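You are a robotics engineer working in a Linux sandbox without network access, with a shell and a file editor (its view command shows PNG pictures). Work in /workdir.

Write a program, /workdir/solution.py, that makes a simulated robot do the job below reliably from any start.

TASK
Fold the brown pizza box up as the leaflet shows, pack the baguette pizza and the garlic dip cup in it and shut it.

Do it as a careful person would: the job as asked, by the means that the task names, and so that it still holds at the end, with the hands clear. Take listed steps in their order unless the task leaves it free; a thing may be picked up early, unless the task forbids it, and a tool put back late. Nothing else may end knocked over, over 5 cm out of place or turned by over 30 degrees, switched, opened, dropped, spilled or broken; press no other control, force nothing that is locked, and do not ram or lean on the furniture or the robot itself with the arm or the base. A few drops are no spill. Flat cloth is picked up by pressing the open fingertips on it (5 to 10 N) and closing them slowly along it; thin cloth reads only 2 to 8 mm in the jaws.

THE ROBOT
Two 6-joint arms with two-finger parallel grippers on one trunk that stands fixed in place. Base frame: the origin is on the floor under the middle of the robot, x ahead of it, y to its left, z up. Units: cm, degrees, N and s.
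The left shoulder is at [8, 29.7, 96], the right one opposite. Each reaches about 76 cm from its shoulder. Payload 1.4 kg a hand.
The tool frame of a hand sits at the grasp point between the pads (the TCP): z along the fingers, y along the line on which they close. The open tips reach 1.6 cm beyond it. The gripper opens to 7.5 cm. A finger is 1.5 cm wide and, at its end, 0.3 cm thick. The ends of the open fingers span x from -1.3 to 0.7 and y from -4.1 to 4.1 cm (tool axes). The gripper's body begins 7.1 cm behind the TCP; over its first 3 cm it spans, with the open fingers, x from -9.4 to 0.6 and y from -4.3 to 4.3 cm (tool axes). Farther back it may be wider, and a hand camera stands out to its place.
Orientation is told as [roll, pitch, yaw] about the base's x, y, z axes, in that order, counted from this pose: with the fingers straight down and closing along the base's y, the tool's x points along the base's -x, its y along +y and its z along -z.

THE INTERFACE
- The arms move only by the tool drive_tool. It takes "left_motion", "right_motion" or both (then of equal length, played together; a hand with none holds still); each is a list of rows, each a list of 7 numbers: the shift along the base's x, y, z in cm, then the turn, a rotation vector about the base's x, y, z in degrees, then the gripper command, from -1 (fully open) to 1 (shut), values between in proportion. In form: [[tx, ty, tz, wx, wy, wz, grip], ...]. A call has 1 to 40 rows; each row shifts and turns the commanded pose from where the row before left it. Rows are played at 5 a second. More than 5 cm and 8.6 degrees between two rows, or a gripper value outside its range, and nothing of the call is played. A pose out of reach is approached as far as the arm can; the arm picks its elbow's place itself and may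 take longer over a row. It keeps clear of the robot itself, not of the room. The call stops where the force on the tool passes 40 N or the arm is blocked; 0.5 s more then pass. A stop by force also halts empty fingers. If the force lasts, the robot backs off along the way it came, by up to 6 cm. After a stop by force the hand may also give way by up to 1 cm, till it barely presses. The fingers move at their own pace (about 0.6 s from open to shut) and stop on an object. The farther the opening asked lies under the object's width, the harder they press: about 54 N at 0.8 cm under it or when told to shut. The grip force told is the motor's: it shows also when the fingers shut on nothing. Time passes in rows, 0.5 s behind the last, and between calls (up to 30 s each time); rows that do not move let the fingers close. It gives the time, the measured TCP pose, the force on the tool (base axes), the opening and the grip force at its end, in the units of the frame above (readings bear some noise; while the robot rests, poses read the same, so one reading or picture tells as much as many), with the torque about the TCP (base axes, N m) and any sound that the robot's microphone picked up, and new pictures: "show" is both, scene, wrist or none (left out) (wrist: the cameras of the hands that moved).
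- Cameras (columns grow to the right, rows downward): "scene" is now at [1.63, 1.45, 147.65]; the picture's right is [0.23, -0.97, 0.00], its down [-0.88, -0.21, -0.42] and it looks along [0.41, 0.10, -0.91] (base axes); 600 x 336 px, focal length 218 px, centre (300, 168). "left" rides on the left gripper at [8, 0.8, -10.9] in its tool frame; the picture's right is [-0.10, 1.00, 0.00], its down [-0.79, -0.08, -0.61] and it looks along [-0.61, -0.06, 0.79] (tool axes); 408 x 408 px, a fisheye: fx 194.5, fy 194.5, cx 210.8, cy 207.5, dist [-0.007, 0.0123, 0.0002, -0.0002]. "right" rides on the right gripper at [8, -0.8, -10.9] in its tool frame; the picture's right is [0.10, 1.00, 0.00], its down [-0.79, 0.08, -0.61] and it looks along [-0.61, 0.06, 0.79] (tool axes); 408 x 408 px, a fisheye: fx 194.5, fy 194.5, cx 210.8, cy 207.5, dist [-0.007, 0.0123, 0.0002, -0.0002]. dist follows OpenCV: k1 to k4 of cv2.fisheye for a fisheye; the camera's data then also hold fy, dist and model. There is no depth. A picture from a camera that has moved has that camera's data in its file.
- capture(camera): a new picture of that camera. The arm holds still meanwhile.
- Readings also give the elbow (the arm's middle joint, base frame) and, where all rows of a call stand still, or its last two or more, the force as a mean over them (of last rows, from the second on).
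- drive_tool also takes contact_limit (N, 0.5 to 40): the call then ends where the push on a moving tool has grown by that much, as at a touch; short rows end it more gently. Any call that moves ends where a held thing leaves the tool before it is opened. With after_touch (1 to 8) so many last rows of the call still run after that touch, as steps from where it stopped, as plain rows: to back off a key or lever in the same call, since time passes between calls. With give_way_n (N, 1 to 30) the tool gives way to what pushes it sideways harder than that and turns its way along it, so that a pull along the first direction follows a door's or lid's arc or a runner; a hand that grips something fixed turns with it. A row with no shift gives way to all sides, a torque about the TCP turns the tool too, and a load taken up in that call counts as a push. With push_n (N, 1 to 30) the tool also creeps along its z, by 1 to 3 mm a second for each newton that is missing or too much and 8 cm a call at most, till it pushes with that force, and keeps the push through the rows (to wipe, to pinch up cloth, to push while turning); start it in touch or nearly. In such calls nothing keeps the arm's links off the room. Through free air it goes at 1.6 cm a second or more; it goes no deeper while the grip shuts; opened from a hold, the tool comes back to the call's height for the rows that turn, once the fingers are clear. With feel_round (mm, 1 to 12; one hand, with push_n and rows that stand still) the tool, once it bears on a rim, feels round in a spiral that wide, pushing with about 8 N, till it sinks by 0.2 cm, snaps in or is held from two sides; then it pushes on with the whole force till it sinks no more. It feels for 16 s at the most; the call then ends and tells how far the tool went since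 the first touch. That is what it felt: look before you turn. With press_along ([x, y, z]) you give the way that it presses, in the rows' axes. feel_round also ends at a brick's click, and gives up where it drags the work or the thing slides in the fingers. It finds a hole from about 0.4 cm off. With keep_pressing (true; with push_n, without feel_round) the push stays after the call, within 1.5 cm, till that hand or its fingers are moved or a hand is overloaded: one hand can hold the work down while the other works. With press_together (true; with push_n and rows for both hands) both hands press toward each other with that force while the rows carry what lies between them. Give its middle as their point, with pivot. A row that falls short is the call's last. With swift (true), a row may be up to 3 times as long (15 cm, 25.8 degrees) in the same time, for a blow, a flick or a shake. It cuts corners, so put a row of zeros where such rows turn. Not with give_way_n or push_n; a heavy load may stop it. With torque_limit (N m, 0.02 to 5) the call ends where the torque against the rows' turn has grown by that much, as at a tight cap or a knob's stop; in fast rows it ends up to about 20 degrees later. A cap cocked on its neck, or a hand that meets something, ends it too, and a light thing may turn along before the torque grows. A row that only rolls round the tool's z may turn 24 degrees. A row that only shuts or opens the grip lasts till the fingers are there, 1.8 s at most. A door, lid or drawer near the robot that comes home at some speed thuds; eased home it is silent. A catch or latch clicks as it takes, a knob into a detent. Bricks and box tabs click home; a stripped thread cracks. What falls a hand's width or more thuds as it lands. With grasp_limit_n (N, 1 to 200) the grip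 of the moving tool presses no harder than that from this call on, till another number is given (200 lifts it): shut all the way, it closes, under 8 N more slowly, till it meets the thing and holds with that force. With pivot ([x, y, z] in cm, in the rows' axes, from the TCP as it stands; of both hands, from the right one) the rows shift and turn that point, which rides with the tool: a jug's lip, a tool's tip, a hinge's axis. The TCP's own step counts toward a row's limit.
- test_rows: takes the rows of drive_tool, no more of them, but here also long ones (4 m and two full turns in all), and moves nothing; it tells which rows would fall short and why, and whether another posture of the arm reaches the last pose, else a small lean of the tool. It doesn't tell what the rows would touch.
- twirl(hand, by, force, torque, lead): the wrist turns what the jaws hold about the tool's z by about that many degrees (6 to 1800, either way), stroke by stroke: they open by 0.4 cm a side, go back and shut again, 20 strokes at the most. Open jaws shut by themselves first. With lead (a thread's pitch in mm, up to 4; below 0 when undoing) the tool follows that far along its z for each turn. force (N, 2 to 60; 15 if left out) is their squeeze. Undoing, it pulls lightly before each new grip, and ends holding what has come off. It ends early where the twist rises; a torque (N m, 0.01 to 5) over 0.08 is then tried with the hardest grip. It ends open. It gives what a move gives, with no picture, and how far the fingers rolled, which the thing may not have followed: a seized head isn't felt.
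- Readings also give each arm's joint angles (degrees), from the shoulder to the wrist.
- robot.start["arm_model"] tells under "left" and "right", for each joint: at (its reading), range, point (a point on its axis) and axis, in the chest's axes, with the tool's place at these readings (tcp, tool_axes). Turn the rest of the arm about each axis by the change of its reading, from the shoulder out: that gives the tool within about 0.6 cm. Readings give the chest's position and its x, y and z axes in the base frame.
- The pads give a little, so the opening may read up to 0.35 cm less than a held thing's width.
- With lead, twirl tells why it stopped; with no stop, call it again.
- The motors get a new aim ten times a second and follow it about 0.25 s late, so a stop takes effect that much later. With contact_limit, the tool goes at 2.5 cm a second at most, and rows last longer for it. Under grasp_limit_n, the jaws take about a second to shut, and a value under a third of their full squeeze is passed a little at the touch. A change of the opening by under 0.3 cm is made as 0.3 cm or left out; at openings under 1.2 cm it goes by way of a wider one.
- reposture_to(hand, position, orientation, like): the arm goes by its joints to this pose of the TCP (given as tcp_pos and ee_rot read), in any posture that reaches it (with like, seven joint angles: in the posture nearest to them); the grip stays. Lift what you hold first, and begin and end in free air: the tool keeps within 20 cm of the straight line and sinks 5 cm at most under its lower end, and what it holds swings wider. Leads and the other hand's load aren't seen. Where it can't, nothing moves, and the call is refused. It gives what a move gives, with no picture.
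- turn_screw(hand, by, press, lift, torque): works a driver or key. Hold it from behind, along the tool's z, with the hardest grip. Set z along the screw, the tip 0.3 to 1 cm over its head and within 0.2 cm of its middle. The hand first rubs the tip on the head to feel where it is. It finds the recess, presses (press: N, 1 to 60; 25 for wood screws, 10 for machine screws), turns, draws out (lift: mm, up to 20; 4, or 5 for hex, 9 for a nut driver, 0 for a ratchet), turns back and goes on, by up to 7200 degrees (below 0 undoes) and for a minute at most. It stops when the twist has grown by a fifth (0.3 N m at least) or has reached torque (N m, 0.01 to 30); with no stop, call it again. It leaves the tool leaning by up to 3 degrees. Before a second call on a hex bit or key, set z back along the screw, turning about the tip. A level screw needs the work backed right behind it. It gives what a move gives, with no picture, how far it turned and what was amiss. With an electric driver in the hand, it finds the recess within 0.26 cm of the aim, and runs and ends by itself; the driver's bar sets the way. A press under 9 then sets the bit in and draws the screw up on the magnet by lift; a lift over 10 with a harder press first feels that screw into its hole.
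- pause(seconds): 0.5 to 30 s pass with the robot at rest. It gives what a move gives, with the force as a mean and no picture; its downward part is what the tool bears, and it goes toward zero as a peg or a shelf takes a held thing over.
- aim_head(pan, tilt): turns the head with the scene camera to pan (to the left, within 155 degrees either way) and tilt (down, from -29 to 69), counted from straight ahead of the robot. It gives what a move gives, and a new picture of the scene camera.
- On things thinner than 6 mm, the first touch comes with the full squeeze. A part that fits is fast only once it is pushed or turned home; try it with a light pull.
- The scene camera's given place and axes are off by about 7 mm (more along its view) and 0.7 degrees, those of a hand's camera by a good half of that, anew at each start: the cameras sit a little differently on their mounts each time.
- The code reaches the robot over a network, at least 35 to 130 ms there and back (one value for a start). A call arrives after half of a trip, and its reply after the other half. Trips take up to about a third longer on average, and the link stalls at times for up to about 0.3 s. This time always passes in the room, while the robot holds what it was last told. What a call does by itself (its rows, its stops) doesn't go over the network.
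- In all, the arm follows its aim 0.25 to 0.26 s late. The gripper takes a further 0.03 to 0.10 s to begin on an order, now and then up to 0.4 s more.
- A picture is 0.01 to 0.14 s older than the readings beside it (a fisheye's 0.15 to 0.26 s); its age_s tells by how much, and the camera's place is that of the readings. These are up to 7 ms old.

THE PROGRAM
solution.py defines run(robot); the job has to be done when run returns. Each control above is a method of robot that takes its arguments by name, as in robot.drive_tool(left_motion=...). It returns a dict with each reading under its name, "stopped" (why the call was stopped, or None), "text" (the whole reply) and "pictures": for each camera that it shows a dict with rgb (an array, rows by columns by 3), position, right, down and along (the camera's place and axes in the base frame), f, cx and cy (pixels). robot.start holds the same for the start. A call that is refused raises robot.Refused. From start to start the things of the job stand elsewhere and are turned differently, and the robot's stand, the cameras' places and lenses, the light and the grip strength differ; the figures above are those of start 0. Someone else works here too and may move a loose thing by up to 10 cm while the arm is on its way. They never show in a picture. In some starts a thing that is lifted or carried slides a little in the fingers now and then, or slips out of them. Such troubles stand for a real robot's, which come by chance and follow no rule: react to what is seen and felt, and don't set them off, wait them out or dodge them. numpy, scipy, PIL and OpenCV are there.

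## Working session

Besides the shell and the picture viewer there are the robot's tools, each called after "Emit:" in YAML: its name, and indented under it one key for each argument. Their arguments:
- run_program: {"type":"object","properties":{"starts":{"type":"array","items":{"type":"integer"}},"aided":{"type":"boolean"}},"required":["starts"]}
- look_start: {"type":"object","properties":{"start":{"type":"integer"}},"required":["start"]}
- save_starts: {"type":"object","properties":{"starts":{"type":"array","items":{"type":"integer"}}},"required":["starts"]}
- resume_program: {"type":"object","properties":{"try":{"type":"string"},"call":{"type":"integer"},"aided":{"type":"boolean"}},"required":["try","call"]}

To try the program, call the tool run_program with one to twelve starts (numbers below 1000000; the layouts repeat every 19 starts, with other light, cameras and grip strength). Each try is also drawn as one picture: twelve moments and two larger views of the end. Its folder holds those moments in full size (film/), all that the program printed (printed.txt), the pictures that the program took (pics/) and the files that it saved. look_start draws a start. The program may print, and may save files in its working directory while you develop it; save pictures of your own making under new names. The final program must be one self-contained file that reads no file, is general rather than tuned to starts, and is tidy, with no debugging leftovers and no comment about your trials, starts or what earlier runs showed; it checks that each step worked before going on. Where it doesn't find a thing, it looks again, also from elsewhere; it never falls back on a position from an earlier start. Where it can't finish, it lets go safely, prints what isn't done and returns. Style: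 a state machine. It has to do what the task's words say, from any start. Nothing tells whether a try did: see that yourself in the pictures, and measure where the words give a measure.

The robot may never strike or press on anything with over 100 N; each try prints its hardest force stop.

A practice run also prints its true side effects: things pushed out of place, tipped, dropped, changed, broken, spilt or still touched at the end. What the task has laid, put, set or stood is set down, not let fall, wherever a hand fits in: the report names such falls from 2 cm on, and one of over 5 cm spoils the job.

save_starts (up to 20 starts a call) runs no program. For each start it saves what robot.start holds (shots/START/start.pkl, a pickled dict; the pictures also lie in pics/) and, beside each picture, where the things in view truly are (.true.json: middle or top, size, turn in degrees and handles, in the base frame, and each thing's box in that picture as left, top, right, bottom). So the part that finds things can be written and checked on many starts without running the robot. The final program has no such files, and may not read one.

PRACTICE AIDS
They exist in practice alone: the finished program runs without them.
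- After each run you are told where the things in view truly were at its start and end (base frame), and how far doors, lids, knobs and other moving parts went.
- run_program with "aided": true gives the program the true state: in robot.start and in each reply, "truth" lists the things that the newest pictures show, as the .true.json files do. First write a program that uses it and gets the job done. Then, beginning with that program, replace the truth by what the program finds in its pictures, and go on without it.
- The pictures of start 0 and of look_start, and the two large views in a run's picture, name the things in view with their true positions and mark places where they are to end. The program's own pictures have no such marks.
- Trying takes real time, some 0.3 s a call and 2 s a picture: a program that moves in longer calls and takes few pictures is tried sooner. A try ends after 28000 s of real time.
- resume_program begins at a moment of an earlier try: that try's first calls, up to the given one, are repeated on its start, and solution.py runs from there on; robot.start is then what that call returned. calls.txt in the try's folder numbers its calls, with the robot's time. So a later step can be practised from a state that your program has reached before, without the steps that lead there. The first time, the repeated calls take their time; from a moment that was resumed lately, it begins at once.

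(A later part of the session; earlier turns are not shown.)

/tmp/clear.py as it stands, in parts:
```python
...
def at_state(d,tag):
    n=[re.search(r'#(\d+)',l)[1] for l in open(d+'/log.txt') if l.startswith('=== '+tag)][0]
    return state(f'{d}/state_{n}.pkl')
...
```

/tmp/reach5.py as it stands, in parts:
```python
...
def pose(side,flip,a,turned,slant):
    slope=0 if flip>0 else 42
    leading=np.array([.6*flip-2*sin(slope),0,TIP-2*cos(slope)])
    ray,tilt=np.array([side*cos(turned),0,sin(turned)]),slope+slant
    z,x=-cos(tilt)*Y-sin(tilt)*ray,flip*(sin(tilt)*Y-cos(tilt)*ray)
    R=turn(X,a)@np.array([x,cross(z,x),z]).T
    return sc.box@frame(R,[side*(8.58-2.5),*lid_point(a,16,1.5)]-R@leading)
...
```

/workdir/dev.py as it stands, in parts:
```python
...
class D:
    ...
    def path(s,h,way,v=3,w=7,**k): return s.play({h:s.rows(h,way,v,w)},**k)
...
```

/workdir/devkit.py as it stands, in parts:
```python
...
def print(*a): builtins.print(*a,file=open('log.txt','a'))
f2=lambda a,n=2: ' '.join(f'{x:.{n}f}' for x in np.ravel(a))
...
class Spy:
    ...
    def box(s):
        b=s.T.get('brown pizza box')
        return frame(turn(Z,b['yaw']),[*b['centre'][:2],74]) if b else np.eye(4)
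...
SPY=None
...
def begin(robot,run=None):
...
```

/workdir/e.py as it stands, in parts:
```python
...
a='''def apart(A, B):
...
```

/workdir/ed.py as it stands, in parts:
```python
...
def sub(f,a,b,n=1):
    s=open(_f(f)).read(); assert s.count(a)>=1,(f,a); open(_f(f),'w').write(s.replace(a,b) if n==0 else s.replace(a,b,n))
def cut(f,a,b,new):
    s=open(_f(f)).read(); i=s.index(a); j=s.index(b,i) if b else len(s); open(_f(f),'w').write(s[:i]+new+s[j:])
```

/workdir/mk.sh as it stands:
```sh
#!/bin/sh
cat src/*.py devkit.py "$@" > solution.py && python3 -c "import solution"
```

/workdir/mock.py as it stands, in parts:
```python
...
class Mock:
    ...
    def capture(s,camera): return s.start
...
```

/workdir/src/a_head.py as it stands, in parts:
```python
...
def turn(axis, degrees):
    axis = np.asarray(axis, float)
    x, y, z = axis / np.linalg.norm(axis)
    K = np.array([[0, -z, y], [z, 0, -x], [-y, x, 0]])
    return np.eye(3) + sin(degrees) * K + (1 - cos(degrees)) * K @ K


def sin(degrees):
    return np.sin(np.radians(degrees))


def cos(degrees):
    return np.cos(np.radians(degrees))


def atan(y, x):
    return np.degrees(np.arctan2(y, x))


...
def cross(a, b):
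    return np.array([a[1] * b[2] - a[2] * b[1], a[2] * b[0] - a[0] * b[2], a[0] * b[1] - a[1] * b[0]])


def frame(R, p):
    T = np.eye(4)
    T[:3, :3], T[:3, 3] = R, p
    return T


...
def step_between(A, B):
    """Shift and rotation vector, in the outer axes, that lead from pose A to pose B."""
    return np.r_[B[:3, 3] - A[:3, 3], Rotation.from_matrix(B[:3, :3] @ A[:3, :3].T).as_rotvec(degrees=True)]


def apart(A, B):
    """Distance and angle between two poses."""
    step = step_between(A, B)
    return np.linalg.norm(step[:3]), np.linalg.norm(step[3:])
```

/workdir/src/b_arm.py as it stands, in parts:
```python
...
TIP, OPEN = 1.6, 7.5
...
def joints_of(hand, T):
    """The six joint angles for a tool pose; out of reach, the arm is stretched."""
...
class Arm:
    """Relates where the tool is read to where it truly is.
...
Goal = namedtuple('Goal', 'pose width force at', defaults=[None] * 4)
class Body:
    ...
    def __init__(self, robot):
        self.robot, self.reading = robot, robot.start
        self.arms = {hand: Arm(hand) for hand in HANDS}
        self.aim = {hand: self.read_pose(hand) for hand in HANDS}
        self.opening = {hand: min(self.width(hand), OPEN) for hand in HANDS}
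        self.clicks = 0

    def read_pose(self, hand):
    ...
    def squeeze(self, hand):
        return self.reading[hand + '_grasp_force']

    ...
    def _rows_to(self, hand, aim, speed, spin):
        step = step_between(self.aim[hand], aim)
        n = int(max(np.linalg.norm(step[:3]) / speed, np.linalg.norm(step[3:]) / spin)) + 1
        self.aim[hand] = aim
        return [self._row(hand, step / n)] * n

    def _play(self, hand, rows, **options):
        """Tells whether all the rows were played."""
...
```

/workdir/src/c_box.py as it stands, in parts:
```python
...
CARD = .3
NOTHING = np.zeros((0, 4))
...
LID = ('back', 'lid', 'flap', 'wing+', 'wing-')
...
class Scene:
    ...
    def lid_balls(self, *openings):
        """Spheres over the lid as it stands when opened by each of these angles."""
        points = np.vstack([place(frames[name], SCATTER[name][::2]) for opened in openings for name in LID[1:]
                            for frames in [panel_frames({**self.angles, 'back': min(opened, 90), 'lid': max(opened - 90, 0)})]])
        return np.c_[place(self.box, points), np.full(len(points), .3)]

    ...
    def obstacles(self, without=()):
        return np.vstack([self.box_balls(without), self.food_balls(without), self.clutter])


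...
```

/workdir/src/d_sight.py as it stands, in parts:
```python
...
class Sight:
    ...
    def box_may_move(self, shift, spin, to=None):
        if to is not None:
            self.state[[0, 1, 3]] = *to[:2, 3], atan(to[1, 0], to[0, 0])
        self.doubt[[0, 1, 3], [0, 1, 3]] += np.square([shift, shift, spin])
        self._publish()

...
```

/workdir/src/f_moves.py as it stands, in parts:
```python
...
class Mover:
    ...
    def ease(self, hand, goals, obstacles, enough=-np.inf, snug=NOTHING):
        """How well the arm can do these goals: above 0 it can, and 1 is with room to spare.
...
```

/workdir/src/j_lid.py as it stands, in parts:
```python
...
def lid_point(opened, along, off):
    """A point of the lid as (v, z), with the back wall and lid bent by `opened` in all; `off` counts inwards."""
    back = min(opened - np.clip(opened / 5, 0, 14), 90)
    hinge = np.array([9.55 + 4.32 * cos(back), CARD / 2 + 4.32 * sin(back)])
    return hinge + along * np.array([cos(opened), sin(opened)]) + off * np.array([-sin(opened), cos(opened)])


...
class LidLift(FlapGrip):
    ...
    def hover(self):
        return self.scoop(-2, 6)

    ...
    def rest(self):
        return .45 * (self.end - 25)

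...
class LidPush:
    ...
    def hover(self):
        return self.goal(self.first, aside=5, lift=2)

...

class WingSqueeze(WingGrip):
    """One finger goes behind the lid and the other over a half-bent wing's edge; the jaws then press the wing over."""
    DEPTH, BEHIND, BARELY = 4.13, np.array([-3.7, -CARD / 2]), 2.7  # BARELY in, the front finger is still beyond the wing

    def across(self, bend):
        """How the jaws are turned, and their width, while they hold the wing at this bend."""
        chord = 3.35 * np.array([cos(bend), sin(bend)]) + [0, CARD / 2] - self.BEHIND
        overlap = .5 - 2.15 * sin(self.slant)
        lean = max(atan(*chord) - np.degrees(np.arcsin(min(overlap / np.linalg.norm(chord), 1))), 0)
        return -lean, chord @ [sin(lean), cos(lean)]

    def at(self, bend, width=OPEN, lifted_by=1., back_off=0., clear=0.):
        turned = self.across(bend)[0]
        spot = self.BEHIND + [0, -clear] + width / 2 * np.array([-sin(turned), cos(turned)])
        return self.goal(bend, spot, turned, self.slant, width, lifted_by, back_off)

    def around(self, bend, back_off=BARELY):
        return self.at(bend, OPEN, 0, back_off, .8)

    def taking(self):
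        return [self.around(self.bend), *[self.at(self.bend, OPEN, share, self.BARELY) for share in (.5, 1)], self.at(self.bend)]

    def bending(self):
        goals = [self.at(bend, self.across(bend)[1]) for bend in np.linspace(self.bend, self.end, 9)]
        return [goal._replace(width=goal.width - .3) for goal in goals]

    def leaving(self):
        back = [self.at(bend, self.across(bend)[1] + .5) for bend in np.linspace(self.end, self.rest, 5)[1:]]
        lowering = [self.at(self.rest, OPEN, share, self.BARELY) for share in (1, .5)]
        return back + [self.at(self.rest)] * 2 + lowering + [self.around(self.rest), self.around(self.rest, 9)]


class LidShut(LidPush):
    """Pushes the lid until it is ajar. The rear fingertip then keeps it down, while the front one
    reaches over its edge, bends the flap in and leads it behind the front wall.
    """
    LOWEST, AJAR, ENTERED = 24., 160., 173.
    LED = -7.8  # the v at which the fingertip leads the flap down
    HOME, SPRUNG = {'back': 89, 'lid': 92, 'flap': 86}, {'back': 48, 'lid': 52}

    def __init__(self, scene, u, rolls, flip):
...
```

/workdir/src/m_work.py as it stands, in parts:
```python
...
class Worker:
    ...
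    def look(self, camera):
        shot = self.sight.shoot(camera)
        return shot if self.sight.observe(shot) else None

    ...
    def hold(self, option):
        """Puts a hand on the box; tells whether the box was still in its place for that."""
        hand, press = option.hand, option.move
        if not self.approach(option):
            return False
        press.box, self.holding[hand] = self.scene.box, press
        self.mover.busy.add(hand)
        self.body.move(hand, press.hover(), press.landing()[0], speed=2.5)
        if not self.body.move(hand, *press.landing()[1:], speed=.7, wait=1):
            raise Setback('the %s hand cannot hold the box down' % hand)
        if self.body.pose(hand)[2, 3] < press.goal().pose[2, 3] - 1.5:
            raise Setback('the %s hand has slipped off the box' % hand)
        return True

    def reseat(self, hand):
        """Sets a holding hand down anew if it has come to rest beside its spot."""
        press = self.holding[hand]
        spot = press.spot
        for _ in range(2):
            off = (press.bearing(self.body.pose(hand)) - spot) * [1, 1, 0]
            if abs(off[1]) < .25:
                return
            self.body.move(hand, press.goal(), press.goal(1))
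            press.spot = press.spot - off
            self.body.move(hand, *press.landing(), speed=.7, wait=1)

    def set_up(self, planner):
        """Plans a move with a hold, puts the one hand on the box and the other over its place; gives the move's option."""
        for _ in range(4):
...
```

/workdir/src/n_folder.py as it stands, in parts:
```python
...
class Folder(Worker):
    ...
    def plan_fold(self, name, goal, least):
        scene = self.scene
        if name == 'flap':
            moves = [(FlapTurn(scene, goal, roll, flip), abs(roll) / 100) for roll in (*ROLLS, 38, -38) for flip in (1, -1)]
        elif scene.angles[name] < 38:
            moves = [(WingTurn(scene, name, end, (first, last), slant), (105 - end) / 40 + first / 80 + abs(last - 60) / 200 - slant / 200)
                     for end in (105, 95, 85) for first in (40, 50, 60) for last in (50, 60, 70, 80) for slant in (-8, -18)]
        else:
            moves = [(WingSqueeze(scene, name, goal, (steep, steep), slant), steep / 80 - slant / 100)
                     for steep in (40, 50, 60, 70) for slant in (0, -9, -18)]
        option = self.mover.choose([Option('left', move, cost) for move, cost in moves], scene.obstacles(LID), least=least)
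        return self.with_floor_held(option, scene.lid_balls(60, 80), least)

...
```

```bash
cd /workdir && grep -v "see " runs/093_start89/log.txt | cut -c1-220 | head -50; tail -40 runs/093_start89/solution.py; sed -n 1,75p src/h_ears.py; grep -n "def " src/d_sight.py
```

```text
PLAN WingTurn 39.4 9.8 2.7 {'opened': 45.0, 'bend': 0.0, 'end': 105, 'steep': [40, 60], 'slant': -18}
  #380 box moved -0.4 -0.2 -1.0
  #380 ! stopped in row 3 (left hand): the held thing left the tool; the commanded pose is now the measured one
  #390 ! stopped in row 1 (left hand): the held thing left the tool; the commanded pose is now the measured one
  #392 ! stopped in row 3 (left hand): the held thing left the tool; the commanded pose is now the measured one
  #402 ! left hand out of reach, approached as far as the arm can: row 5 (row 5: joint 4 at its end (1 is at the should
  #403 ! left hand out of reach, approached as far as the arm can: row 1 (row 1: joint 4 at its end (1 is at the should
=== turned at #408 t=997 #408 side-=89 bear-=84 back=33 fear-=90 inner=100 top=79 front=89 side+=89 lid=11 bear+=92 fear+=90 flap=10 wing+=50
PLAN WingSqueeze 39.3 9.8 2.3 {'opened': 45.0, 'bend': 55.0, 'end': 154, 'steep': [50, 50], 'slant': -18}
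  #421 ! stopped in row 2 (left hand): the held thing left the tool; the commanded pose is now the measured one
  #426 ! stopped in row 3 (left hand): the held thing left the tool; the commanded pose is now the measured one
V 3.7 0.5 0.3 0 | 55>48 7N o0.2 | 65>38 0N o0.2 | 75>40 0N o0.1 | 85>48 0N o0.2 | 95>49 0N o0.3 | 105>45 0N o0.2 | yaw 2.0
  #437 ! stopped in row 2 (left hand): the held thing left the tool; the commanded pose is now the measured one
V 3.7 0.5 0 0 | 55>45 0N o-0.1 | 65>42 0N o-0.0 | 75>43 0N o0.3 | 85>46 0N o0.4 | 95>46 0N o0.2 | 105>46 0N o-0.1 | yaw 1.0
V 3.7 0.5 -0.3 0 | 55>46 0N o-0.1 | 65>47 0N o0.1 | 75>42 0N o0.0 | 85>42 0N o-0.1 | 95>42 0N o-0.2 | 105>42 0N o-0.2 | yaw 1.0
  #466 ! stopped in row 3 (left hand): the held thing left the tool; the commanded pose is now the measured one
V 3.7 0.5 0 2 | 55>40 2N o0.1 | 65>47 1N o0.0 | 75>54 1N o0.1 | 85>53 11N o-0.2 | 95>50 0N o-1.2 | 105>50 0N o-1.2 | yaw 1.0
  #479 ! stopped in row 3 (left hand): the held thing left the tool; the commanded pose is now the measured one
V 3.7 0.5 0 4 | 55>48 2N o0.0 | 65>56 1N o-0.4 | 75>66 2N o-0.5 | 85>38 0N o-2.4 | 95>38 0N o-2.6 | 105>38 0N o-2.5 | yaw 3.0
  #494 ! stopped in row 3 (left hand): the held thing left the tool; the commanded pose is now the measured one
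V 4.2 0.5 0 0 | 55>37 2N o0.1 | 65>42 0N o0.2 | 75>47 0N o0.4 | 85>49 8N o0.3 | 95>41 0N o-0.1 | 105>41 0N o-0.0 | yaw 2.0
  #509 ! stopped in row 3 (left hand): the held thing left the tool; the commanded pose is now the measured one
V 3.7 -0.3 0 0 | 55>41 0N o0.1 | 65>43 0N o0.3 | 75>45 1N o0.4 | 85>47 0N o0.7 | 95>38 0N o0.4 | 105>42 0N o0.7 | yaw 1.0
  #521 ! stopped in row 3 (left hand): the held thing left the tool; the commanded pose is now the measured one
V 3.7 -0.3 0 2 | 55>42 0N o-0.0 | 65>48 1N o0.0 | 75>54 1N o0.2 | 85>51 2N o0.1 | 95>42 1N o-0.6 | 105>47 6N o-0.4 | yaw 3.0
  #537 ! stopped in row 3 (left hand): the held thing left the tool; the commanded pose is now the measured one
V 4.2 -0.3 0 2 | 55>47 0N o-0.1 | 65>53 1N o-0.1 | 75>60 1N o-0.0 | 85>71 4N o-0.1 | 95>82 6N o-0.2 | 105>52 2N o0.1 | yaw 3.0
  #547 ! stopped in row 3 (left hand): the held thing left the tool; the commanded pose is now the measured one
  #550 ! stopped in row 3 (left hand): the held thing left the tool; the commanded pose is now the measured one
  #554 ! stopped in row 3 (left hand): the held thing left the tool; the commanded pose is now the measured one
  #557 box moved 1.0 -0.2 3.0
  #557 ! stopped in row 3 (left hand): the held thing left the tool; the commanded pose is now the measured one
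V 3.0 -0.3 0 2 | 55>52 7N o-0.4 | 65>52 3N o-0.3 | 75>52 1N o-0.1 | 85>58 3N o-0.1 | 95>47 1N o-0.8 | 105>48 2N o-0.7 | yaw 6.0
V 3.7 -0.9 0 2 | 55>47 0N o-0.1 | 65>54 0N o-0.5 | 75>60 1N o-0.3 | 85>65 1N o-0.1 | 95>72 1N o0.2 | 105>75 2N o0.4 | yaw 0.0
wrap(Worker,'reseat',None,lambda s,r,h: print('  reseat',f2(s.holding[h].spot,1),'bears',f2(s.holding[h].bearing(s.body.pose(h)),1)))
Body.force=lambda s,h: np.array(s.reading[h+'_force'])
VERBOSE=False
Job.crease_lid=lambda s:'raise_back'
RUNS=[('088_start82',314),('088_start83',328),('088_start84',327),('088_start85',309),('088_start86',349),('088_start87',346),('088_start89',288),('088_start90',293),('088_start91',413),('088_start92',361),('088_start96',343),('088_start97',312)]
def _lid_tell(b,r,h,*a,**k):
    if JOB.step in('raise_back','fold_lid') and JOB.holding and h=='left' and b.pose('left')[2,3]<106:
        A={**JOB.scene.angles,**SPY.ang}; L=SPY.box()@panel_frames(A)['lid']; T=inverse(L)@b.pose(h)
        print('   L',re.sub('[a-z+-]+=','',state('back lid flap wing+ wing-')),'tip',f2(place(T,[0,0,TIP]),1),'z',f2(T[:3,2],1),'y',f2(T[:3,1],1),'w',b.width(h),b.squeeze(h),'F',f2(b.force(h),0))
wrap(Body,'_play',None,_lid_tell)
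def _plan(s,r,*a):
    if r: m=r[0].move; print('PLAN',type(m).__name__,xyy(s.scene.box),{k:(np.round(v,0).tolist()) for k,v in vars(m).items() if k in('end','steep','slant','roll','flip','opened','bend','flap')})
wrap(Folder,'with_floor_held',None,_plan)
def step(body,g,**o):
    return body.move('left',g,**o) or body.move('left',g,**o)
def run(robot):
    job,tag=begin(robot,('092_start89',368)); body,scene,sight=job.body,job.scene,job.sight
    job.step='x'
    name='wing+'
    hand,move,_=job.set_up(lambda least: job.plan_fold(name,154,least)); move.box=scene.box
    body.move(hand,move.hover(),*move.taking(),speed=1.2,spin=4,wait=2)
    for g in move.bending()+move.leaving(): step(body,g,speed=1.5,spin=5,grasp_limit_n=30)
    job.let_go(); sight.expect(5,**{name:52}); job.inspect(name,'back','lid'); save('turned',job)
    hand,move,_=job.set_up(lambda least: job.plan_fold(name,154,least))
    for inset,over,lead,push in ((3.7,.5,.3,0),(3.7,.5,0,0),(3.7,.5,-.3,0),(3.7,.5,0,2),(3.7,.5,0,4),(4.2,.5,0,0),(3.7,-.3,0,0),(3.7,-.3,0,2),(4.2,-.3,0,2),(3.,-.3,0,2),(3.7,-.9,0,2)):
        job.look('left'); move.box=scene.box; move.end=105; move.BEHIND=np.array([-inset,-.15])
        def across(bend):
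            chord=3.35*np.array([cos(bend),sin(bend)])+[0,.15]-move.BEHIND
            lean=max(atan(*chord)-np.degrees(np.arcsin(min((over-2.15*sin(move.slant))/np.linalg.norm(chord),1))),0)
            return -lean,chord@[sin(lean),cos(lean)]
        move.across=across
        body.move(hand,move.hover(),*move.taking(),speed=1.5,spin=4,wait=2); B=SPY.box(); out=[]
        for b in np.linspace(move.bend,105,6):
            g=move.at(b,across(b)[1]); g=g._replace(width=g.width-lead,force=-push*move.side*scene.box[:3,0]*(b>move.bend+1),at=place(g.pose,[0,0,TIP]))
            step(body,g,speed=1,spin=4,wait=1,grasp_limit_n=30)
            off=(body.pose(hand)-g.pose)[:3,3]@scene.box[:3,0]
            out.append(f'{b:.0f}>{SPY.ang[name]:.0f} {body.squeeze(hand):.0f}N o{off:.1f}')
        print('V',inset,over,lead,push,'|',' | '.join(out),'| yaw',f2(step_between(B,SPY.box())[5],1))
        for g in (move.at(75,across(75)[1]+.8),move.at(move.bend),move.around(move.bend),move.hover()): step(body,g,speed=2,spin=5)
        sight.box_may_move(.3,1.5)


# ---------------------------------------------------------------- the ears


def free_axes(towards, leans):
    """Tool axes for shut fingers, leaning towards each of some level directions, with a cost for the lean."""
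    for direction in towards:
        for lean in leans:
            for yaw in range(0, 360, 30):
                yield turn(cross(Z, direction), lean) @ grip_axes(turn(Z, yaw) @ Y), lean / 100


def blend(R0, R1, t):
    return Rotation.from_rotvec(np.clip(t, 0, 1) * Rotation.from_matrix(R1 @ R0.T).as_rotvec()).as_matrix() @ R0


class EarSweep:
    """Shut fingertips take an ear round its crease, turning from the axes R0 to R1 on the way.

    At first they must push low and far out, or the soft side tips inwards and the ear digs into the card.
    """
    SPLAYED = -14.  # how an ear stands before it is folded
    MOST_TIPPING = .72

    def __init__(self, scene, ear, end, R0, R1):
        s, e = (1 if ear[-1] == '+' else -1), (1 if ear[0] == 'b' else -1)
        side = scene.box @ panel_frames(scene.angles)['side' + ear[-1]]
        self.root = place(side, [10.2 * s, 9.22 * e, CARD / 2])
        self.along, self.inward, self.up = e * side[:3, 1], side[:3, 2], s * side[:3, 0]
        self.length = 4.87 if e > 0 else 5.45
        self.first = min(scene.angles[ear], 70 if scene.angles[ear] > 55 else 0)
        self.end, self.R0, self.R1 = end, R0, R1

    def touch(self, bend):
        """Axes, fingertip and push at this bend, and the height of the touch over its distance from the crease."""
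        R = blend(self.R0, self.R1, (bend - 85) / 50)
        ray, normal = cos(bend) * self.along + sin(bend) * self.inward, cos(bend) * self.inward - sin(bend) * self.along
        radius = self.length - np.interp(bend, [80, 140], [1.3, 1.8])
        points = SHUT_FINGERS @ R.T @ np.array([ray, self.up, normal]).T + [radius, 0, 0]
        points = points[(points[:, 1] < 2.9) & (points[:, 0] < self.length)]
        out, height, stand_off = points[np.argmax(points[:, 2] - .03 * points[:, 1])]
        return R, self.root + radius * ray - (stand_off + CARD / 2) * normal, normal, (height + 1) / max(out, .5)

    def tipping(self):
        return np.mean([self.touch(bend)[3] for bend in (10, 35, 60, 85)])

    def goal(self, bend, clear=0., lift=0., push=0.):
        R, tip, normal, _ = self.touch(bend)
        return tip_goal(R, tip - clear * normal + lift * Z, push * normal)

    def hover(self):
        return self.goal(self.first, 1.2, 4.5)

    def starting(self):
        pushing = [self.goal(bend, push=2) for bend in np.linspace(self.first, 85, 7)[1:]]
        return [self.hover(), self.goal(self.first, 1.2), *pushing]

    def ending(self):
        return [self.goal(bend, push=2) for bend in np.linspace(85, self.end, 5)[1:]]

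    def leaving(self):
        return [self.goal(self.end - 30), self.goal(self.end - 65, .5), self.goal(self.end - 65, .5, 5)]

    def outline(self):
        return [self.goal(self.first, 1.2), self.goal(85, push=2)] + (self.ending()[::-2] if self.end > 85 else [])
5:def blur(image, sigma):
9:def sample(image, pixels, outside=0.):
16:    def __init__(self, camera, picture):
33:    def project(self, camera, points):
43:    def fingertip(self, near):
57:def behind(balls, eye, points, margin):
73:    def __init__(self, frames, eye):
93:    def placed(frames, panel, local):
97:    def _hits(frames, eye, targets):
118:    def __init__(self, body, scene):
127:    def _publish(self):
136:    def _box(state):
139:    def _frames(self, state):
142:    def camera(self, shot, state=None):
150:    def shoot(self, camera):
160:    def box_may_move(self, shift, spin, to=None):
166:    def expect(self, spread, **angles):
174:    def lock(self, **angles):
179:    def may_bend(self, spread, **shares):
185:    def spread(self, *names):
190:    def telling(self, eye, name):
205:    def _edges(self, shot, state):
220:    def _profile(view, outer, pixels, normals, steps):
222:        def at(image, shift):
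228:    def _agreement(self, shot, state, panels):
234:    def _scan(self, shot, state, doubt):
254:    def _tips(self, shot):
264:    def _refine(self, shot, state, doubt, skipped, rounds, widest):
274:                def predict(x):
304:    def _search(self, shot, span, spin):
321:    def _fit(self, shot, state, doubt, widest):
329:    def _forget_posture(self, shot):
340:    def reconsider(self, shot, guesses):
354:    def observe(self, shot, span=12., spin=24.):
```

```bash
cd /workdir && cat ed.py && cat sheet.py && python3 - <<'EOF'
from ed import *
cut('j_','class WingSqueeze','class LidShut','''class WingSqueeze(WingGrip):
    """One finger goes behind the lid and the other over a half-bent wing's edge; the jaws then press the wing over.

    Until the wing stands upright, the rear finger would slip, so the hand also pushes inwards.
    """
    DEPTH, BEHIND, BARELY = 4.13, np.array([-4., -CARD / 2]), 2.7  # BARELY in, the front finger is still beyond the wing
    PUSH, OVER = 3., .4

    def across(self, bend):
        """How the jaws are turned, and their width, while they hold the wing at this bend."""
        chord = 3.35 * np.array([cos(bend), sin(bend)]) - self.BEHIND
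        overlap = self.OVER - 2.15 * min(sin(self.slant), 0)
        lean = max(atan(*chord) - np.degrees(np.arcsin(min(overlap / np.linalg.norm(chord), 1))), 0)
        return -lean, chord @ [sin(lean), cos(lean)] + CARD / 2

    def at(self, bend, width=OPEN, lifted_by=1., back_off=0., clear=0.):
        turned = self.across(bend)[0]
        spot = self.BEHIND + [0, -clear] + width / 2 * np.array([-sin(turned), cos(turned)])
        return self.goal(bend, spot, turned, self.slant, width, lifted_by, back_off)

    def around(self, bend, back_off=BARELY):
        return self.at(bend, OPEN, 0, back_off, .8)

    def taking(self):
        return [self.around(self.bend), *[self.at(self.bend, OPEN, share, self.BARELY) for share in (.5, 1)], self.at(self.bend)]

    def pressing(self, bend):
        goal = self.at(bend, self.across(bend)[1])
        push = np.interp(bend, [self.bend, self.bend + 12, 100, 157], [0, self.PUSH, self.PUSH, 0])
        return Goal(goal.pose, goal.width - np.interp(bend, [60, 100], [0, .3]), -push * self.side * self.box[:3, 0], goal.pose[:3, 3])

    def bending(self):
        return [self.pressing(bend) for bend in np.linspace(self.bend, self.end, 9)]

    def leaving(self):
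        back = [self.at(bend, self.across(bend)[1] + .5) for bend in np.linspace(self.end, self.rest, 5)[1:]]
        lowering = [self.at(self.rest, OPEN, share, self.BARELY) for share in (1, .5)]
        return back + [self.at(self.rest)] * 2 + lowering + [self.around(self.rest), self.around(self.rest, 9)]


''')
sub('n_','''steep / 80 - slant / 100)
                     for steep in (40, 50, 60, 70) for slant in (0, -9, -18)]''','''abs(steep - 80) / 80 - slant / 40)
                     for steep in (60, 70, 80, 90) for slant in (0, -9, -18)]''')
sub('n_','scene.lid_balls(60, 80)','scene.lid_balls(60, 90)')
EOF
grep -n "WingSqueeze" src/*.py
```

```text
import glob as _g
def _f(f): return _g.glob('src/'+f+'*')[0]
def sub(f,a,b,n=1):
    s=open(_f(f)).read(); assert s.count(a)>=1,(f,a); open(_f(f),'w').write(s.replace(a,b) if n==0 else s.replace(a,b,n))
def cut(f,a,b,new):
    s=open(_f(f)).read(); i=s.index(a); j=s.index(b,i) if b else len(s); open(_f(f),'w').write(s[:i]+new+s[j:])
import sys,glob,cv2,json,numpy as np
run=sys.argv[1]; starts=sys.argv[2:]
def brown_centre(im):
    f=im.astype(float); b,g,r=f[...,0],f[...,1],f[...,2]
    m=((r-b)/(r+1)>0.22)&(r>g)&(g>b)&(r>60)
    n,l,st,c=cv2.connectedComponentsWithStats(cv2.morphologyEx(np.uint8(m),cv2.MORPH_CLOSE,np.ones((5,5))))
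    h,w=m.shape
    sc=[st[i,4]/(1+(np.hypot(c[i,0]-w/2,c[i,1]-h/2)/80)**4) for i in range(1,n)]
    return c[1+int(np.argmax(sc))]
def crop(im,c,half,size):
    c=np.clip(np.int32(c),half,np.array(im.shape[1::-1])-half)
    return cv2.resize(im[c[1]-half:c[1]+half,c[0]-half:c[0]+half],(size,size),interpolation=cv2.INTER_CUBIC)
rows=[]
for s in starts:
    d=f'runs/{run}_start{s}'
    sc=sorted(glob.glob(d+'/pics/*_scene.png')); wr=sorted(glob.glob(d+'/pics/*_left.png')+glob.glob(d+'/pics/*_right.png'))
    a=cv2.imread(sc[-3]); b=cv2.imread(sc[-1]); e=cv2.imread(sorted(glob.glob(d+'/film/*.png'))[-1]); w=cv2.imread(wr[-1])
    c=brown_centre(b)
    ims=[crop(a,c,70,300),crop(e,brown_centre(e),50,300),crop(w,(210,150),120,300)[::-1,::-1].copy()]
    cv2.putText(ims[0],s,(5,22),0,0.8,(0,0,255),2)
    rows.append(np.hstack(ims))
while len(rows)%2: rows.append(rows[0]*0)
cv2.imwrite('view/sheet.png',np.vstack([np.hstack(rows[i:i+2]) for i in range(0,len(rows),2)]))
src/j_lid.py:175:class WingSqueeze(WingGrip):
src/n_folder.py:255:            moves = [(WingSqueeze(scene, name, goal, (steep, steep), slant), abs(steep - 80) / 80 - slant / 40)
```

```bash
cd /workdir && python3 - <<'EOF'
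from ed import *
sub('b_','''        self.clicks = 0
''','''        self.clicks, self.lost_touch = 0, False
''')
sub('b_','''            return True
        if apart(self.aim[idle], braced)[0] > .7:  # a stop slackens the other arm too
            self._play(idle, self._rows_to(idle, braced, 1., 4.))
        return False
''','''            return True
        self.lost_touch = 'left the tool' in self.reading['text']
        if apart(self.aim[idle], braced)[0] > .7:  # a stop slackens the other arm too
            self._play(idle, self._rows_to(idle, braced, 1., 4.))
        return False

    def follow(self, hand, *goals, **options):
        """Like move, but goal by goal, going on where a call only ends because the jaws lose their touch on springy card."""
        for goal in goals:
            for _ in range(4):
                if self.move(hand, goal, **options):
                    break
                if not self.lost_touch:
                    return False
        return True
''')
EOF
cat x.py > r.py; cat >> r.py <<'EOF'
def snap(tag):
    p=SPY.capture(camera='left'); p=p['pictures']['left']['rgb']; cv2.imwrite(f'snap_{tag}.png',np.ascontiguousarray(p[...,::-1]))
def run(robot):
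    job,tag=begin(robot,('093_start89',408)); body,scene,sight=job.body,job.scene,job.sight
    job.step='x'; name='wing+'
    hand,move,_=job.set_up(lambda least: job.plan_fold(name,154,least))
    for k,(inset,over,push,tips,slant) in enumerate(((4,.4,3,14,move.slant),(4,.4,3,13.4,move.slant),(4,.1,3,13.4,move.slant),(3.7,.4,3,13.4,move.slant),(4,.4,4,13.4,move.slant),(4,.7,3,13.4,move.slant))):
        job.look('left'); move.box=scene.box; move.end=105; move.BEHIND=np.array([-inset,-.15]); move.OVER,move.PUSH,move.TIPS,move.DEPTH,move.BARELY=over,push,tips,18.13-tips,16.7-tips
        out=[]
        body.move(hand,move.hover()); B=SPY.box()
        for j,g in enumerate(move.taking()+[move.pressing(b) for b in np.linspace(move.bend,105,6)]):
            body.follow(hand,g,speed=1,spin=4,wait=1,grasp_limit_n=30)
            if k<2: snap(f'{k}_{j}')
            off=(body.pose(hand)-g.pose)[:3,3]@scene.box[:3,0]
            out.append(f"{SPY.ang[name]:.0f} L{SPY.ang['back']+SPY.ang['lid']:.0f}/{SPY.ang['flap']:.0f} {body.squeeze(hand):.0f}N o{off:.1f}")
        print('V',inset,over,push,tips,'|',' | '.join(out),'| yaw',f2(step_between(B,SPY.box())[5],1))
        body.follow(hand,move.at(75,move.across(75)[1]+.8),move.at(move.bend),move.around(move.bend),move.hover(),speed=2,spin=5)
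        sight.box_may_move(.3,1.5)
EOF
./mk.sh r.py
```

```text
(no output)
```

Emit:
resume_program:
  try: "093_start89"
  call: 408
  aided: true

```text
start 89: the program ran to its end; ended at 1245 s after 161 calls; force stops 0; side effects: pizza box is still touched; picture: runs/095_start89/film.png
truly, at the start (base frame, cm): brown pizza box middle [43.5, 12.5, 74.1], turned 3.0 degrees; baguette pizza middle [39.5, -15.5, 75.3], turned 109.0 degrees; brown pizza box inside top [43.5, 12.6, 74.3], turned 3.0 degrees; garlic dip cup middle [62.0, -10.5, 75.4], turned 31.0 degrees; brown pizza box left side middle [32.3, 11.9, 74.1], turned to 0.0 degrees (shut 90.0, open 0.0); brown pizza box left back ear middle [31.7, 23.5, 74.1], turned to 0.0 degrees (shut 90.0, open 0.0); brown pizza box back wall middle [42.9, 24.2, 74.1], turned to -0.0 degrees (shut 90.0, open 0.0); brown pizza box left front ear middle [32.9, 0.0, 74.1], turned to -0.0 degrees (shut 90.0, open 0.0); brown pizza box inner wall middle [44.4, -4.2, 74.1], turned to 0.0 degrees (shut 90.0, open 0.0); brown pizza box wall top middle [44.2, -1.7, 74.1], turned to 0.0 degrees (shut 90.0, open 0.0); brown pizza box front wall middle [44.1, 0.7, 74.1], turned to -0.0 degrees (shut 90.0, open 0.0); brown pizza box left lid wing middle [32.1, 35.1, 74.1], turned to 0.0 degrees (shut 90.0, open 0.0); brown pizza box right side middle [54.7, 13.0, 74.1], turned to 0.0 degrees (shut 90.0, open 0.0); brown pizza box lid middle [42.3, 35.4, 74.1], turned to 0.0 degrees (shut 90.0, open 0.0); brown pizza box right back ear middle [54.1, 24.7, 74.1], turned to 0.0 degrees (shut 90.0, open 0.0); brown pizza box right front ear middle [55.3, 1.1, 74.1], turned to -0.0 degrees (shut 90.0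, open 0.0)
truly, at the end (base frame, cm): brown pizza box middle [42.0, -1.6, 74.1], turned 39.0 degrees; baguette pizza middle [39.4, -17.7, 75.3], turned 180.0 degrees; brown pizza box inside top [41.9, -1.4, 74.3], turned 39.0 degrees; garlic dip cup middle [62.0, -10.5, 75.4], turned 31.0 degrees; brown pizza box right back ear middle [41.2, 9.9, 76.3], turned to 86.5 degrees (shut 90.0, open 0.0); brown pizza box back wall middle [34.8, 7.2, 75.3], turned to 33.5 degrees (shut 90.0, open 0.0); brown pizza box right side middle [49.0, 4.2, 76.3], turned to 88.5 degrees (shut 90.0, open 0.0); brown pizza box left back ear middle [30.8, 1.6, 76.3], turned to 83.9 degrees (shut 90.0, open 0.0); brown pizza box lid flap middle [25.1, 19.2, 90.9], turned to 12.6 degrees (shut 90.0, open 0.0); brown pizza box lid middle [29.7, 13.6, 83.0], turned to 12.0 degrees (shut 90.0, open 0.0); brown pizza box right lid wing middle [37.6, 19.1, 84.1], turned to 50.3 degrees (shut 90.0, open 0.0); brown pizza box left side middle [34.9, -7.3, 76.3], turned to 88.5 degrees (shut 90.0, open 0.0); brown pizza box inner wall middle [47.6, -8.5, 76.5], turned to 99.5 degrees (shut 90.0, open 0.0); brown pizza box wall top middle [47.8, -8.8, 78.5], turned to 79.4 degrees (shut 90.0, open 0.0); brown pizza box left lid wing middle [21.6, 7.2, 83.2], turned to 0.1 degrees (shut 90.0, open 0.0)
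truly, parts that move: brown pizza box left side turns from 90 (shut) to 0 (open) degrees: 0 at the start, 0 to 88.6 on the way, 88.5 at the end; brown pizza box left back ear turns from 90 (shut) to 0 (open) degrees: 0 at the start, 0 to 86.8 on the way, 83.9 at the end; brown pizza box back wall turns from 90 (shut) to 0 (open) degrees: -0 at the start, -0 to 60.8 on the way, 33.5 at the end; brown pizza box left front ear turns from 90 (shut) to 0 (open) degrees: -0 at the start, -0 to 89.5 on the way, 89.5 at the end; brown pizza box inner wall turns from 90 (shut) to 0 (open) degrees: 0 at the start, 0 to 99.6 on the way, 99.5 at the end; brown pizza box wall top turns from 90 (shut) to 0 (open) degrees: 0 at the start, 0 to 79.4 on the way, 79.4 at the end; brown pizza box front wall turns from 90 (shut) to 0 (open) degrees: -0 at the start, -0 to 89.4 on the way, 89.4 at the end; brown pizza box left lid wing turns from 90 (shut) to 0 (open) degrees: 0 at the start, 0 to 0.1 on the way, 0.1 at the end
```

```bash
cd /workdir && grep -v "see " runs/095_start89/log.txt | cut -c1-260 | head -50; python3 - <<'EOF'
import cv2,numpy as np
ims=[cv2.resize(cv2.imread(f'runs/095_start89/snap_0_{j}.png')[20:280,80:340],None,fx=1.3,fy=1.3,interpolation=cv2.INTER_CUBIC) for j in range(10)]
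ims+= [ims[0]*0]*2
cv2.imwrite('view/a.png',np.vstack([np.hstack(ims[i:i+4]) for i in (0,4,8)]))
EOF
```

```text
PLAN WingSqueeze 39.3 9.8 2.3 {'opened': 45.0, 'bend': 55.0, 'end': 154, 'steep': [80, 80], 'slant': -9}
  #432 box moved -0.2 0.1 2.0
  #434 box moved -0.2 -1.3 0.0
  #434 ! stopped in row 3 (left hand): the held thing left the tool; the commanded pose is now the measured one
  #438 ! stopped in row 3 (left hand): the held thing left the tool; the commanded pose is now the measured one
  #442 ! stopped in row 3 (left hand): the held thing left the tool; the commanded pose is now the measured one
  #443 box moved -0.2 -0.7 0.0
V 4 0.4 3 14 | 50 L45/10 0N o0.0 | 50 L61/12 1N o0.1 | 50 L79/13 0N o0.1 | 50 L80/13 0N o-0.0 | 50 L81/13 0N o0.0 | 57 L80/13 1N o-0.0 | 58 L81/13 1N o-0.5 | 50 L78/13 2N o-0.5 | 50 L78/13 2N o-0.2 | 43 L75/13 3N o-0.2 | yaw 4.0
  #464 box moved -0.2 -0.6 0.0
  #464 ! stopped in row 3 (left hand): the held thing left the tool; the commanded pose is now the measured one
  #468 box moved 0.0 -0.7 0.0
  #468 ! stopped in row 3 (left hand): the held thing left the tool; the commanded pose is now the measured one
  #472 box moved 0.0 -0.7 2.0
  #472 ! stopped in row 3 (left hand): the held thing left the tool; the commanded pose is now the measured one
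  #476 ! stopped in row 3 (left hand): the held thing left the tool; the commanded pose is now the measured one
  #478 box moved 0.0 0.0 2.0
V 4 0.4 3 13.4 | 43 L45/13 0N o-0.6 | 43 L59/13 0N o-0.6 | 43 L77/13 0N o-0.6 | 43 L78/13 1N o-0.7 | 39 L80/13 1N o-0.0 | 44 L79/13 1N o0.0 | 51 L78/13 2N o0.1 | 51 L76/13 2N o0.2 | 47 L76/13 3N o-0.4 | 38 L73/13 0N o-2.3 | yaw 6.0
  #492 box moved 0.0 0.0 3.0
  #493 box moved 0.1 -1.0 -1.0
  #493 ! stopped in row 3 (left hand): the held thing left the tool; the commanded pose is now the measured one
  #494 box moved 0.2 -0.9 2.0
  #496 box moved 0.0 -0.5 0.0
  #496 ! stopped in row 3 (left hand): the held thing left the tool; the commanded pose is now the measured one
V 4 0.1 3 13.4 | 38 L45/13 0N o-0.4 | 38 L59/13 1N o-0.6 | 38 L77/13 0N o-0.6 | 38 L78/13 0N o-0.6 | 35 L79/13 0N o0.1 | 40 L79/13 1N o0.2 | 44 L80/13 2N o-0.4 | 45 L75/12 3N o-0.1 | 49 L75/12 3N o0.1 | 54 L76/12 8N o0.4 | yaw 5.0
  #511 box moved 0.7 -2.1 2.0
  #511 ! stopped in row 3 (left hand): the held thing left the tool; the commanded pose is now the measured one
  #514 ! stopped in row 3 (left hand): the held thing left the tool; the commanded pose is now the measured one
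  #517 ! stopped in row 3 (left hand): the held thing left the tool; the commanded pose is now the measured one
  #520 ! stopped in row 3 (left hand): the held thing left the tool; the commanded pose is now the measured one
  #523 ! stopped in row 3 (left hand): the held thing left the tool; the commanded pose is now the measured one
V 3.7 0.4 3 13.4 | 50 L45/12 0N o-0.6 | 50 L59/12 0N o-0.6 | 50 L78/12 0N o-0.6 | 50 L79/12 0N o-0.6 | 50 L80/12 8N o-0.1 | 44 L75/12 5N o-0.4 | 44 L75/12 5N o-0.1 | 48 L75/12 3N o0.1 | 49 L76/12 2N o0.3 | 46 L76/12 5N o0.4 | yaw 4.0
  #538 ! stopped in row 3 (left hand): the held thing left the tool; the commanded pose is now the measured one
  #541 box moved 0.2 0.0 2.0
  #541 ! stopped in row 3 (left hand): the held thing left the tool; the commanded pose is now the measured one
  #544 box moved 1.0 0.0 7.0
  #544 ! stopped in row 3 (left hand): the held thing left the tool; the commanded pose is now the measured one
V 4 0.4 4 13.4 | 46 L45/12 0N o-0.6 | 46 L58/12 0N o-0.7 | 46 L77/13 0N o-0.7 | 44 L78/13 0N o-0.6 | 40 L80/13 1N o0.1 | 42 L79/13 2N o0.2 | 44 L78/13 1N o0.4 | 48 L78/13 2N o0.4 | 50 L75/13 0N o-2.6 | 50 L76/13 0N o-2.5 | yaw 11.0
  #560 box moved 1.3 0.3 7.0
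  #560 ! stopped in row 3 (left hand): the held thing left the tool; the commanded pose is now the measured one
V 4 0.7 3 13.4 | 50 L45/13 0N o-0.1 | 50 L59/13 0N o-0.2 | 50 L78/13 0N o-0.1 | 50 L79/13 0N o-0.2 | 49 L80/13 2N o0.2 | 58 L80/13 8N o0.2 | 50 L76/13 0N o-1.9 | 50 L76/13 0N o-2.1 | 50 L76/13 0N o-2.1 | 50 L76/13 0N o-1.9 | yaw 7.0
```

View /workdir/view/a.png

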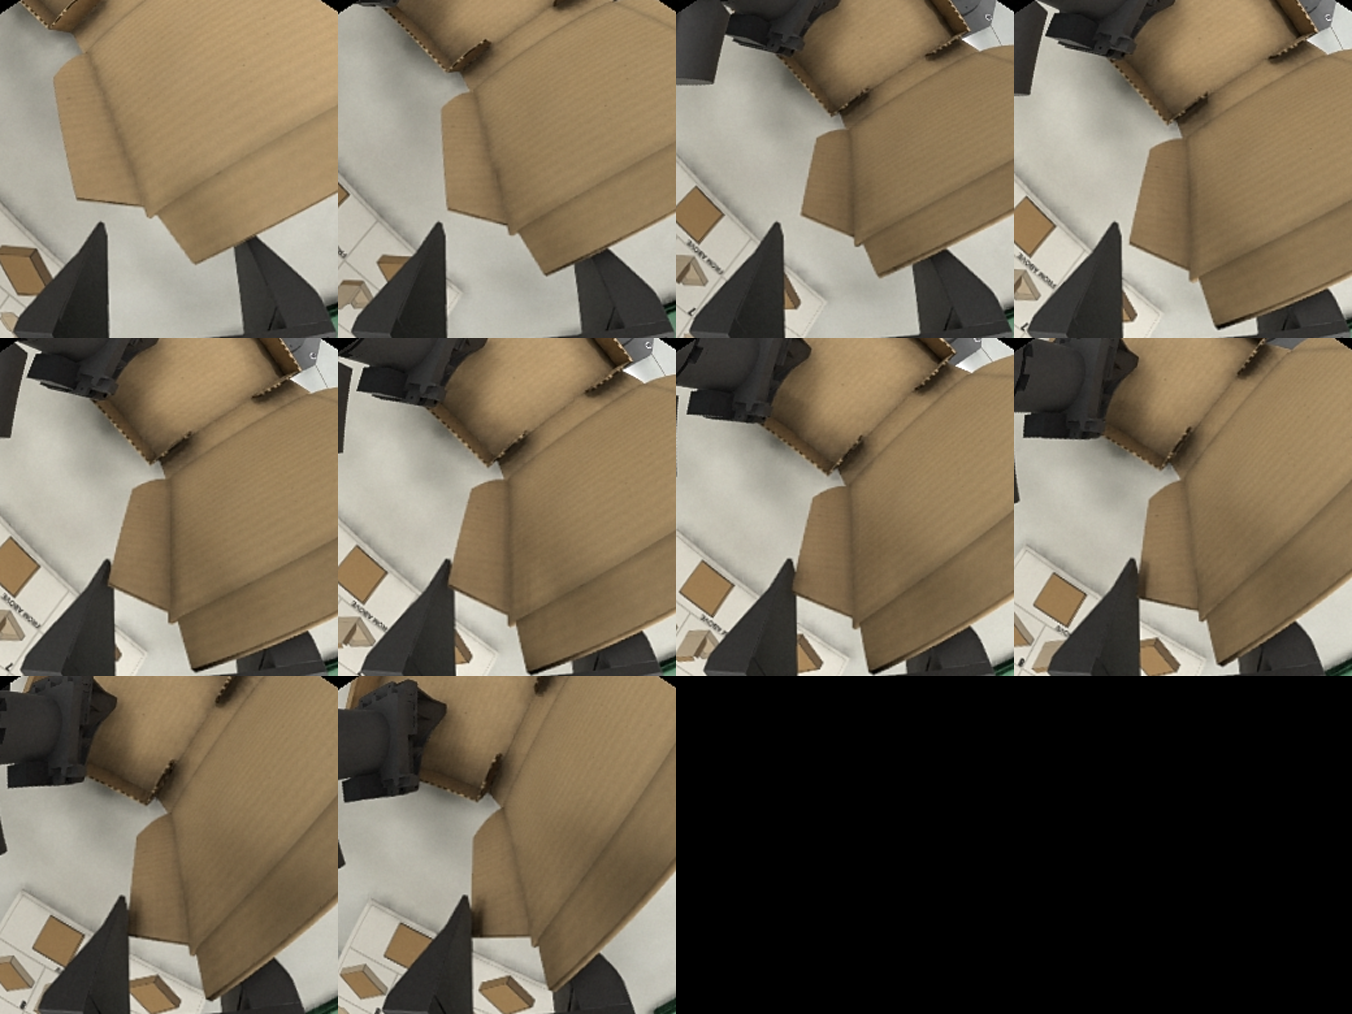

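```bash
cd /workdir
cat > /tmp/reach6.py <<'EOF'
import sys; sys.path.insert(0,'/tmp')
from clear import *
job=at_state('runs/088_start89','pack'); sc=job.scene; sc.clutter=NOTHING; sc.food={}
job.body.arms['left'].errors=Arm.USUAL.copy()
sc.angles.update({'wing+':0,'wing-':0,'flap':12,'back':32,'lid':8})
A=(30,40,50,60,70,80,90,100)
def pose(side,flip,a,turned,slant,r=2.2):
    slope=0 if flip>0 else 42
    leading=np.array([.6*flip-2*sin(slope),0,TIP-2*cos(slope)])
    ray,tilt=np.array([side*cos(turned),0,sin(turned)]),slope+slant
    z,x=-cos(tilt)*Y-sin(tilt)*ray,flip*(sin(tilt)*Y-cos(tilt)*ray)
    R=turn(X,a)@np.array([x,cross(z,x),z]).T
    return sc.box@frame(R,[side*(8.58+r*cos(turned)),*lid_point(a,16,r*sin(turned))]-R@leading)
for x in (38,42,46):
  for y in (9,15,20):
    row=[]
    for yaw in (-6,2,10,18):
        sc.box=frame(turn(Z,yaw),[x,y,74]); obst=sc.obstacles(LID); r=[]
        for slant in (18,25):
            E=[min(job.mover.ease('left',[Goal(pose(-1,1,a,148,slant),1.)],obst),1)*10 for a in A]
            r.append(''.join('.' if e<=0 else str(min(int(e),9)) for e in E))
        row.append(f'yaw {yaw}: '+' '.join(r))
    print(x,y,' | '.join(row))
sc.box=frame(turn(Z,2),[42,15,74])
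for a in A: print(a,f2(joints_of('left',pose(-1,1,a,148,25)),0))
EOF
OMP_NUM_THREADS=1 python3 /tmp/reach6.py
```

```text
38 9 yaw -6: ..35540. ..011... | yaw 2: 2689851. 035530.. | yaw 10: 9999971. 899962.. | yaw 18: .999992. .99994..
38 15 yaw -6: ...24430 ....00.. | yaw 2: .046763. ..1331.. | yaw 10: 2689973. 146652.. | yaw 18: .999984. .99974..
38 20 yaw -6: ....3553 ....010. | yaw 2: ..035642 ...1210. | yaw 10: .0477740 ..2442.. | yaw 18: .689984. .467630.
42 9 yaw -6: ...110.. ........ | yaw 2: .35652.. ..11.... | yaw 10: 799994.. 57763... | yaw 18: 599996.. 999960..
42 15 yaw -6: ....01.. ........ | yaw 2: ..0342.. ........ | yaw 10: .468740. .1332... | yaw 18: 5999960. 588751..
42 20 yaw -6: .....110 ........ | yaw 2: ...0231. ........ | yaw 10: ..24541. ...11... | yaw 18: 0578861. .24530..
46 9 yaw -6: ........ ........ | yaw 2: ..120... ........ | yaw 10: 48985... 1342.... | yaw 18: 999992.. 99983...
46 15 yaw -6: ........ ........ | yaw 2: ........ ........ | yaw 10: .03430.. ........ | yaw 18: 599972.. 35641...
46 20 yaw -6: ........ ........ | yaw 2: ........ ........ | yaw 10: ...120.. ........ | yaw 18: .35652.. .0110...
30 28 57 68 99 -27 80
40 22 47 75 93 -23 69
50 16 39 80 89 -18 58
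60 8 34 82 87 -13 47
70 0 33 81 87 -6 35
80 -8 34 78 90 -0 23
90 -17 39 72 94 6 12
100 -24 47 63 101 11 2
```

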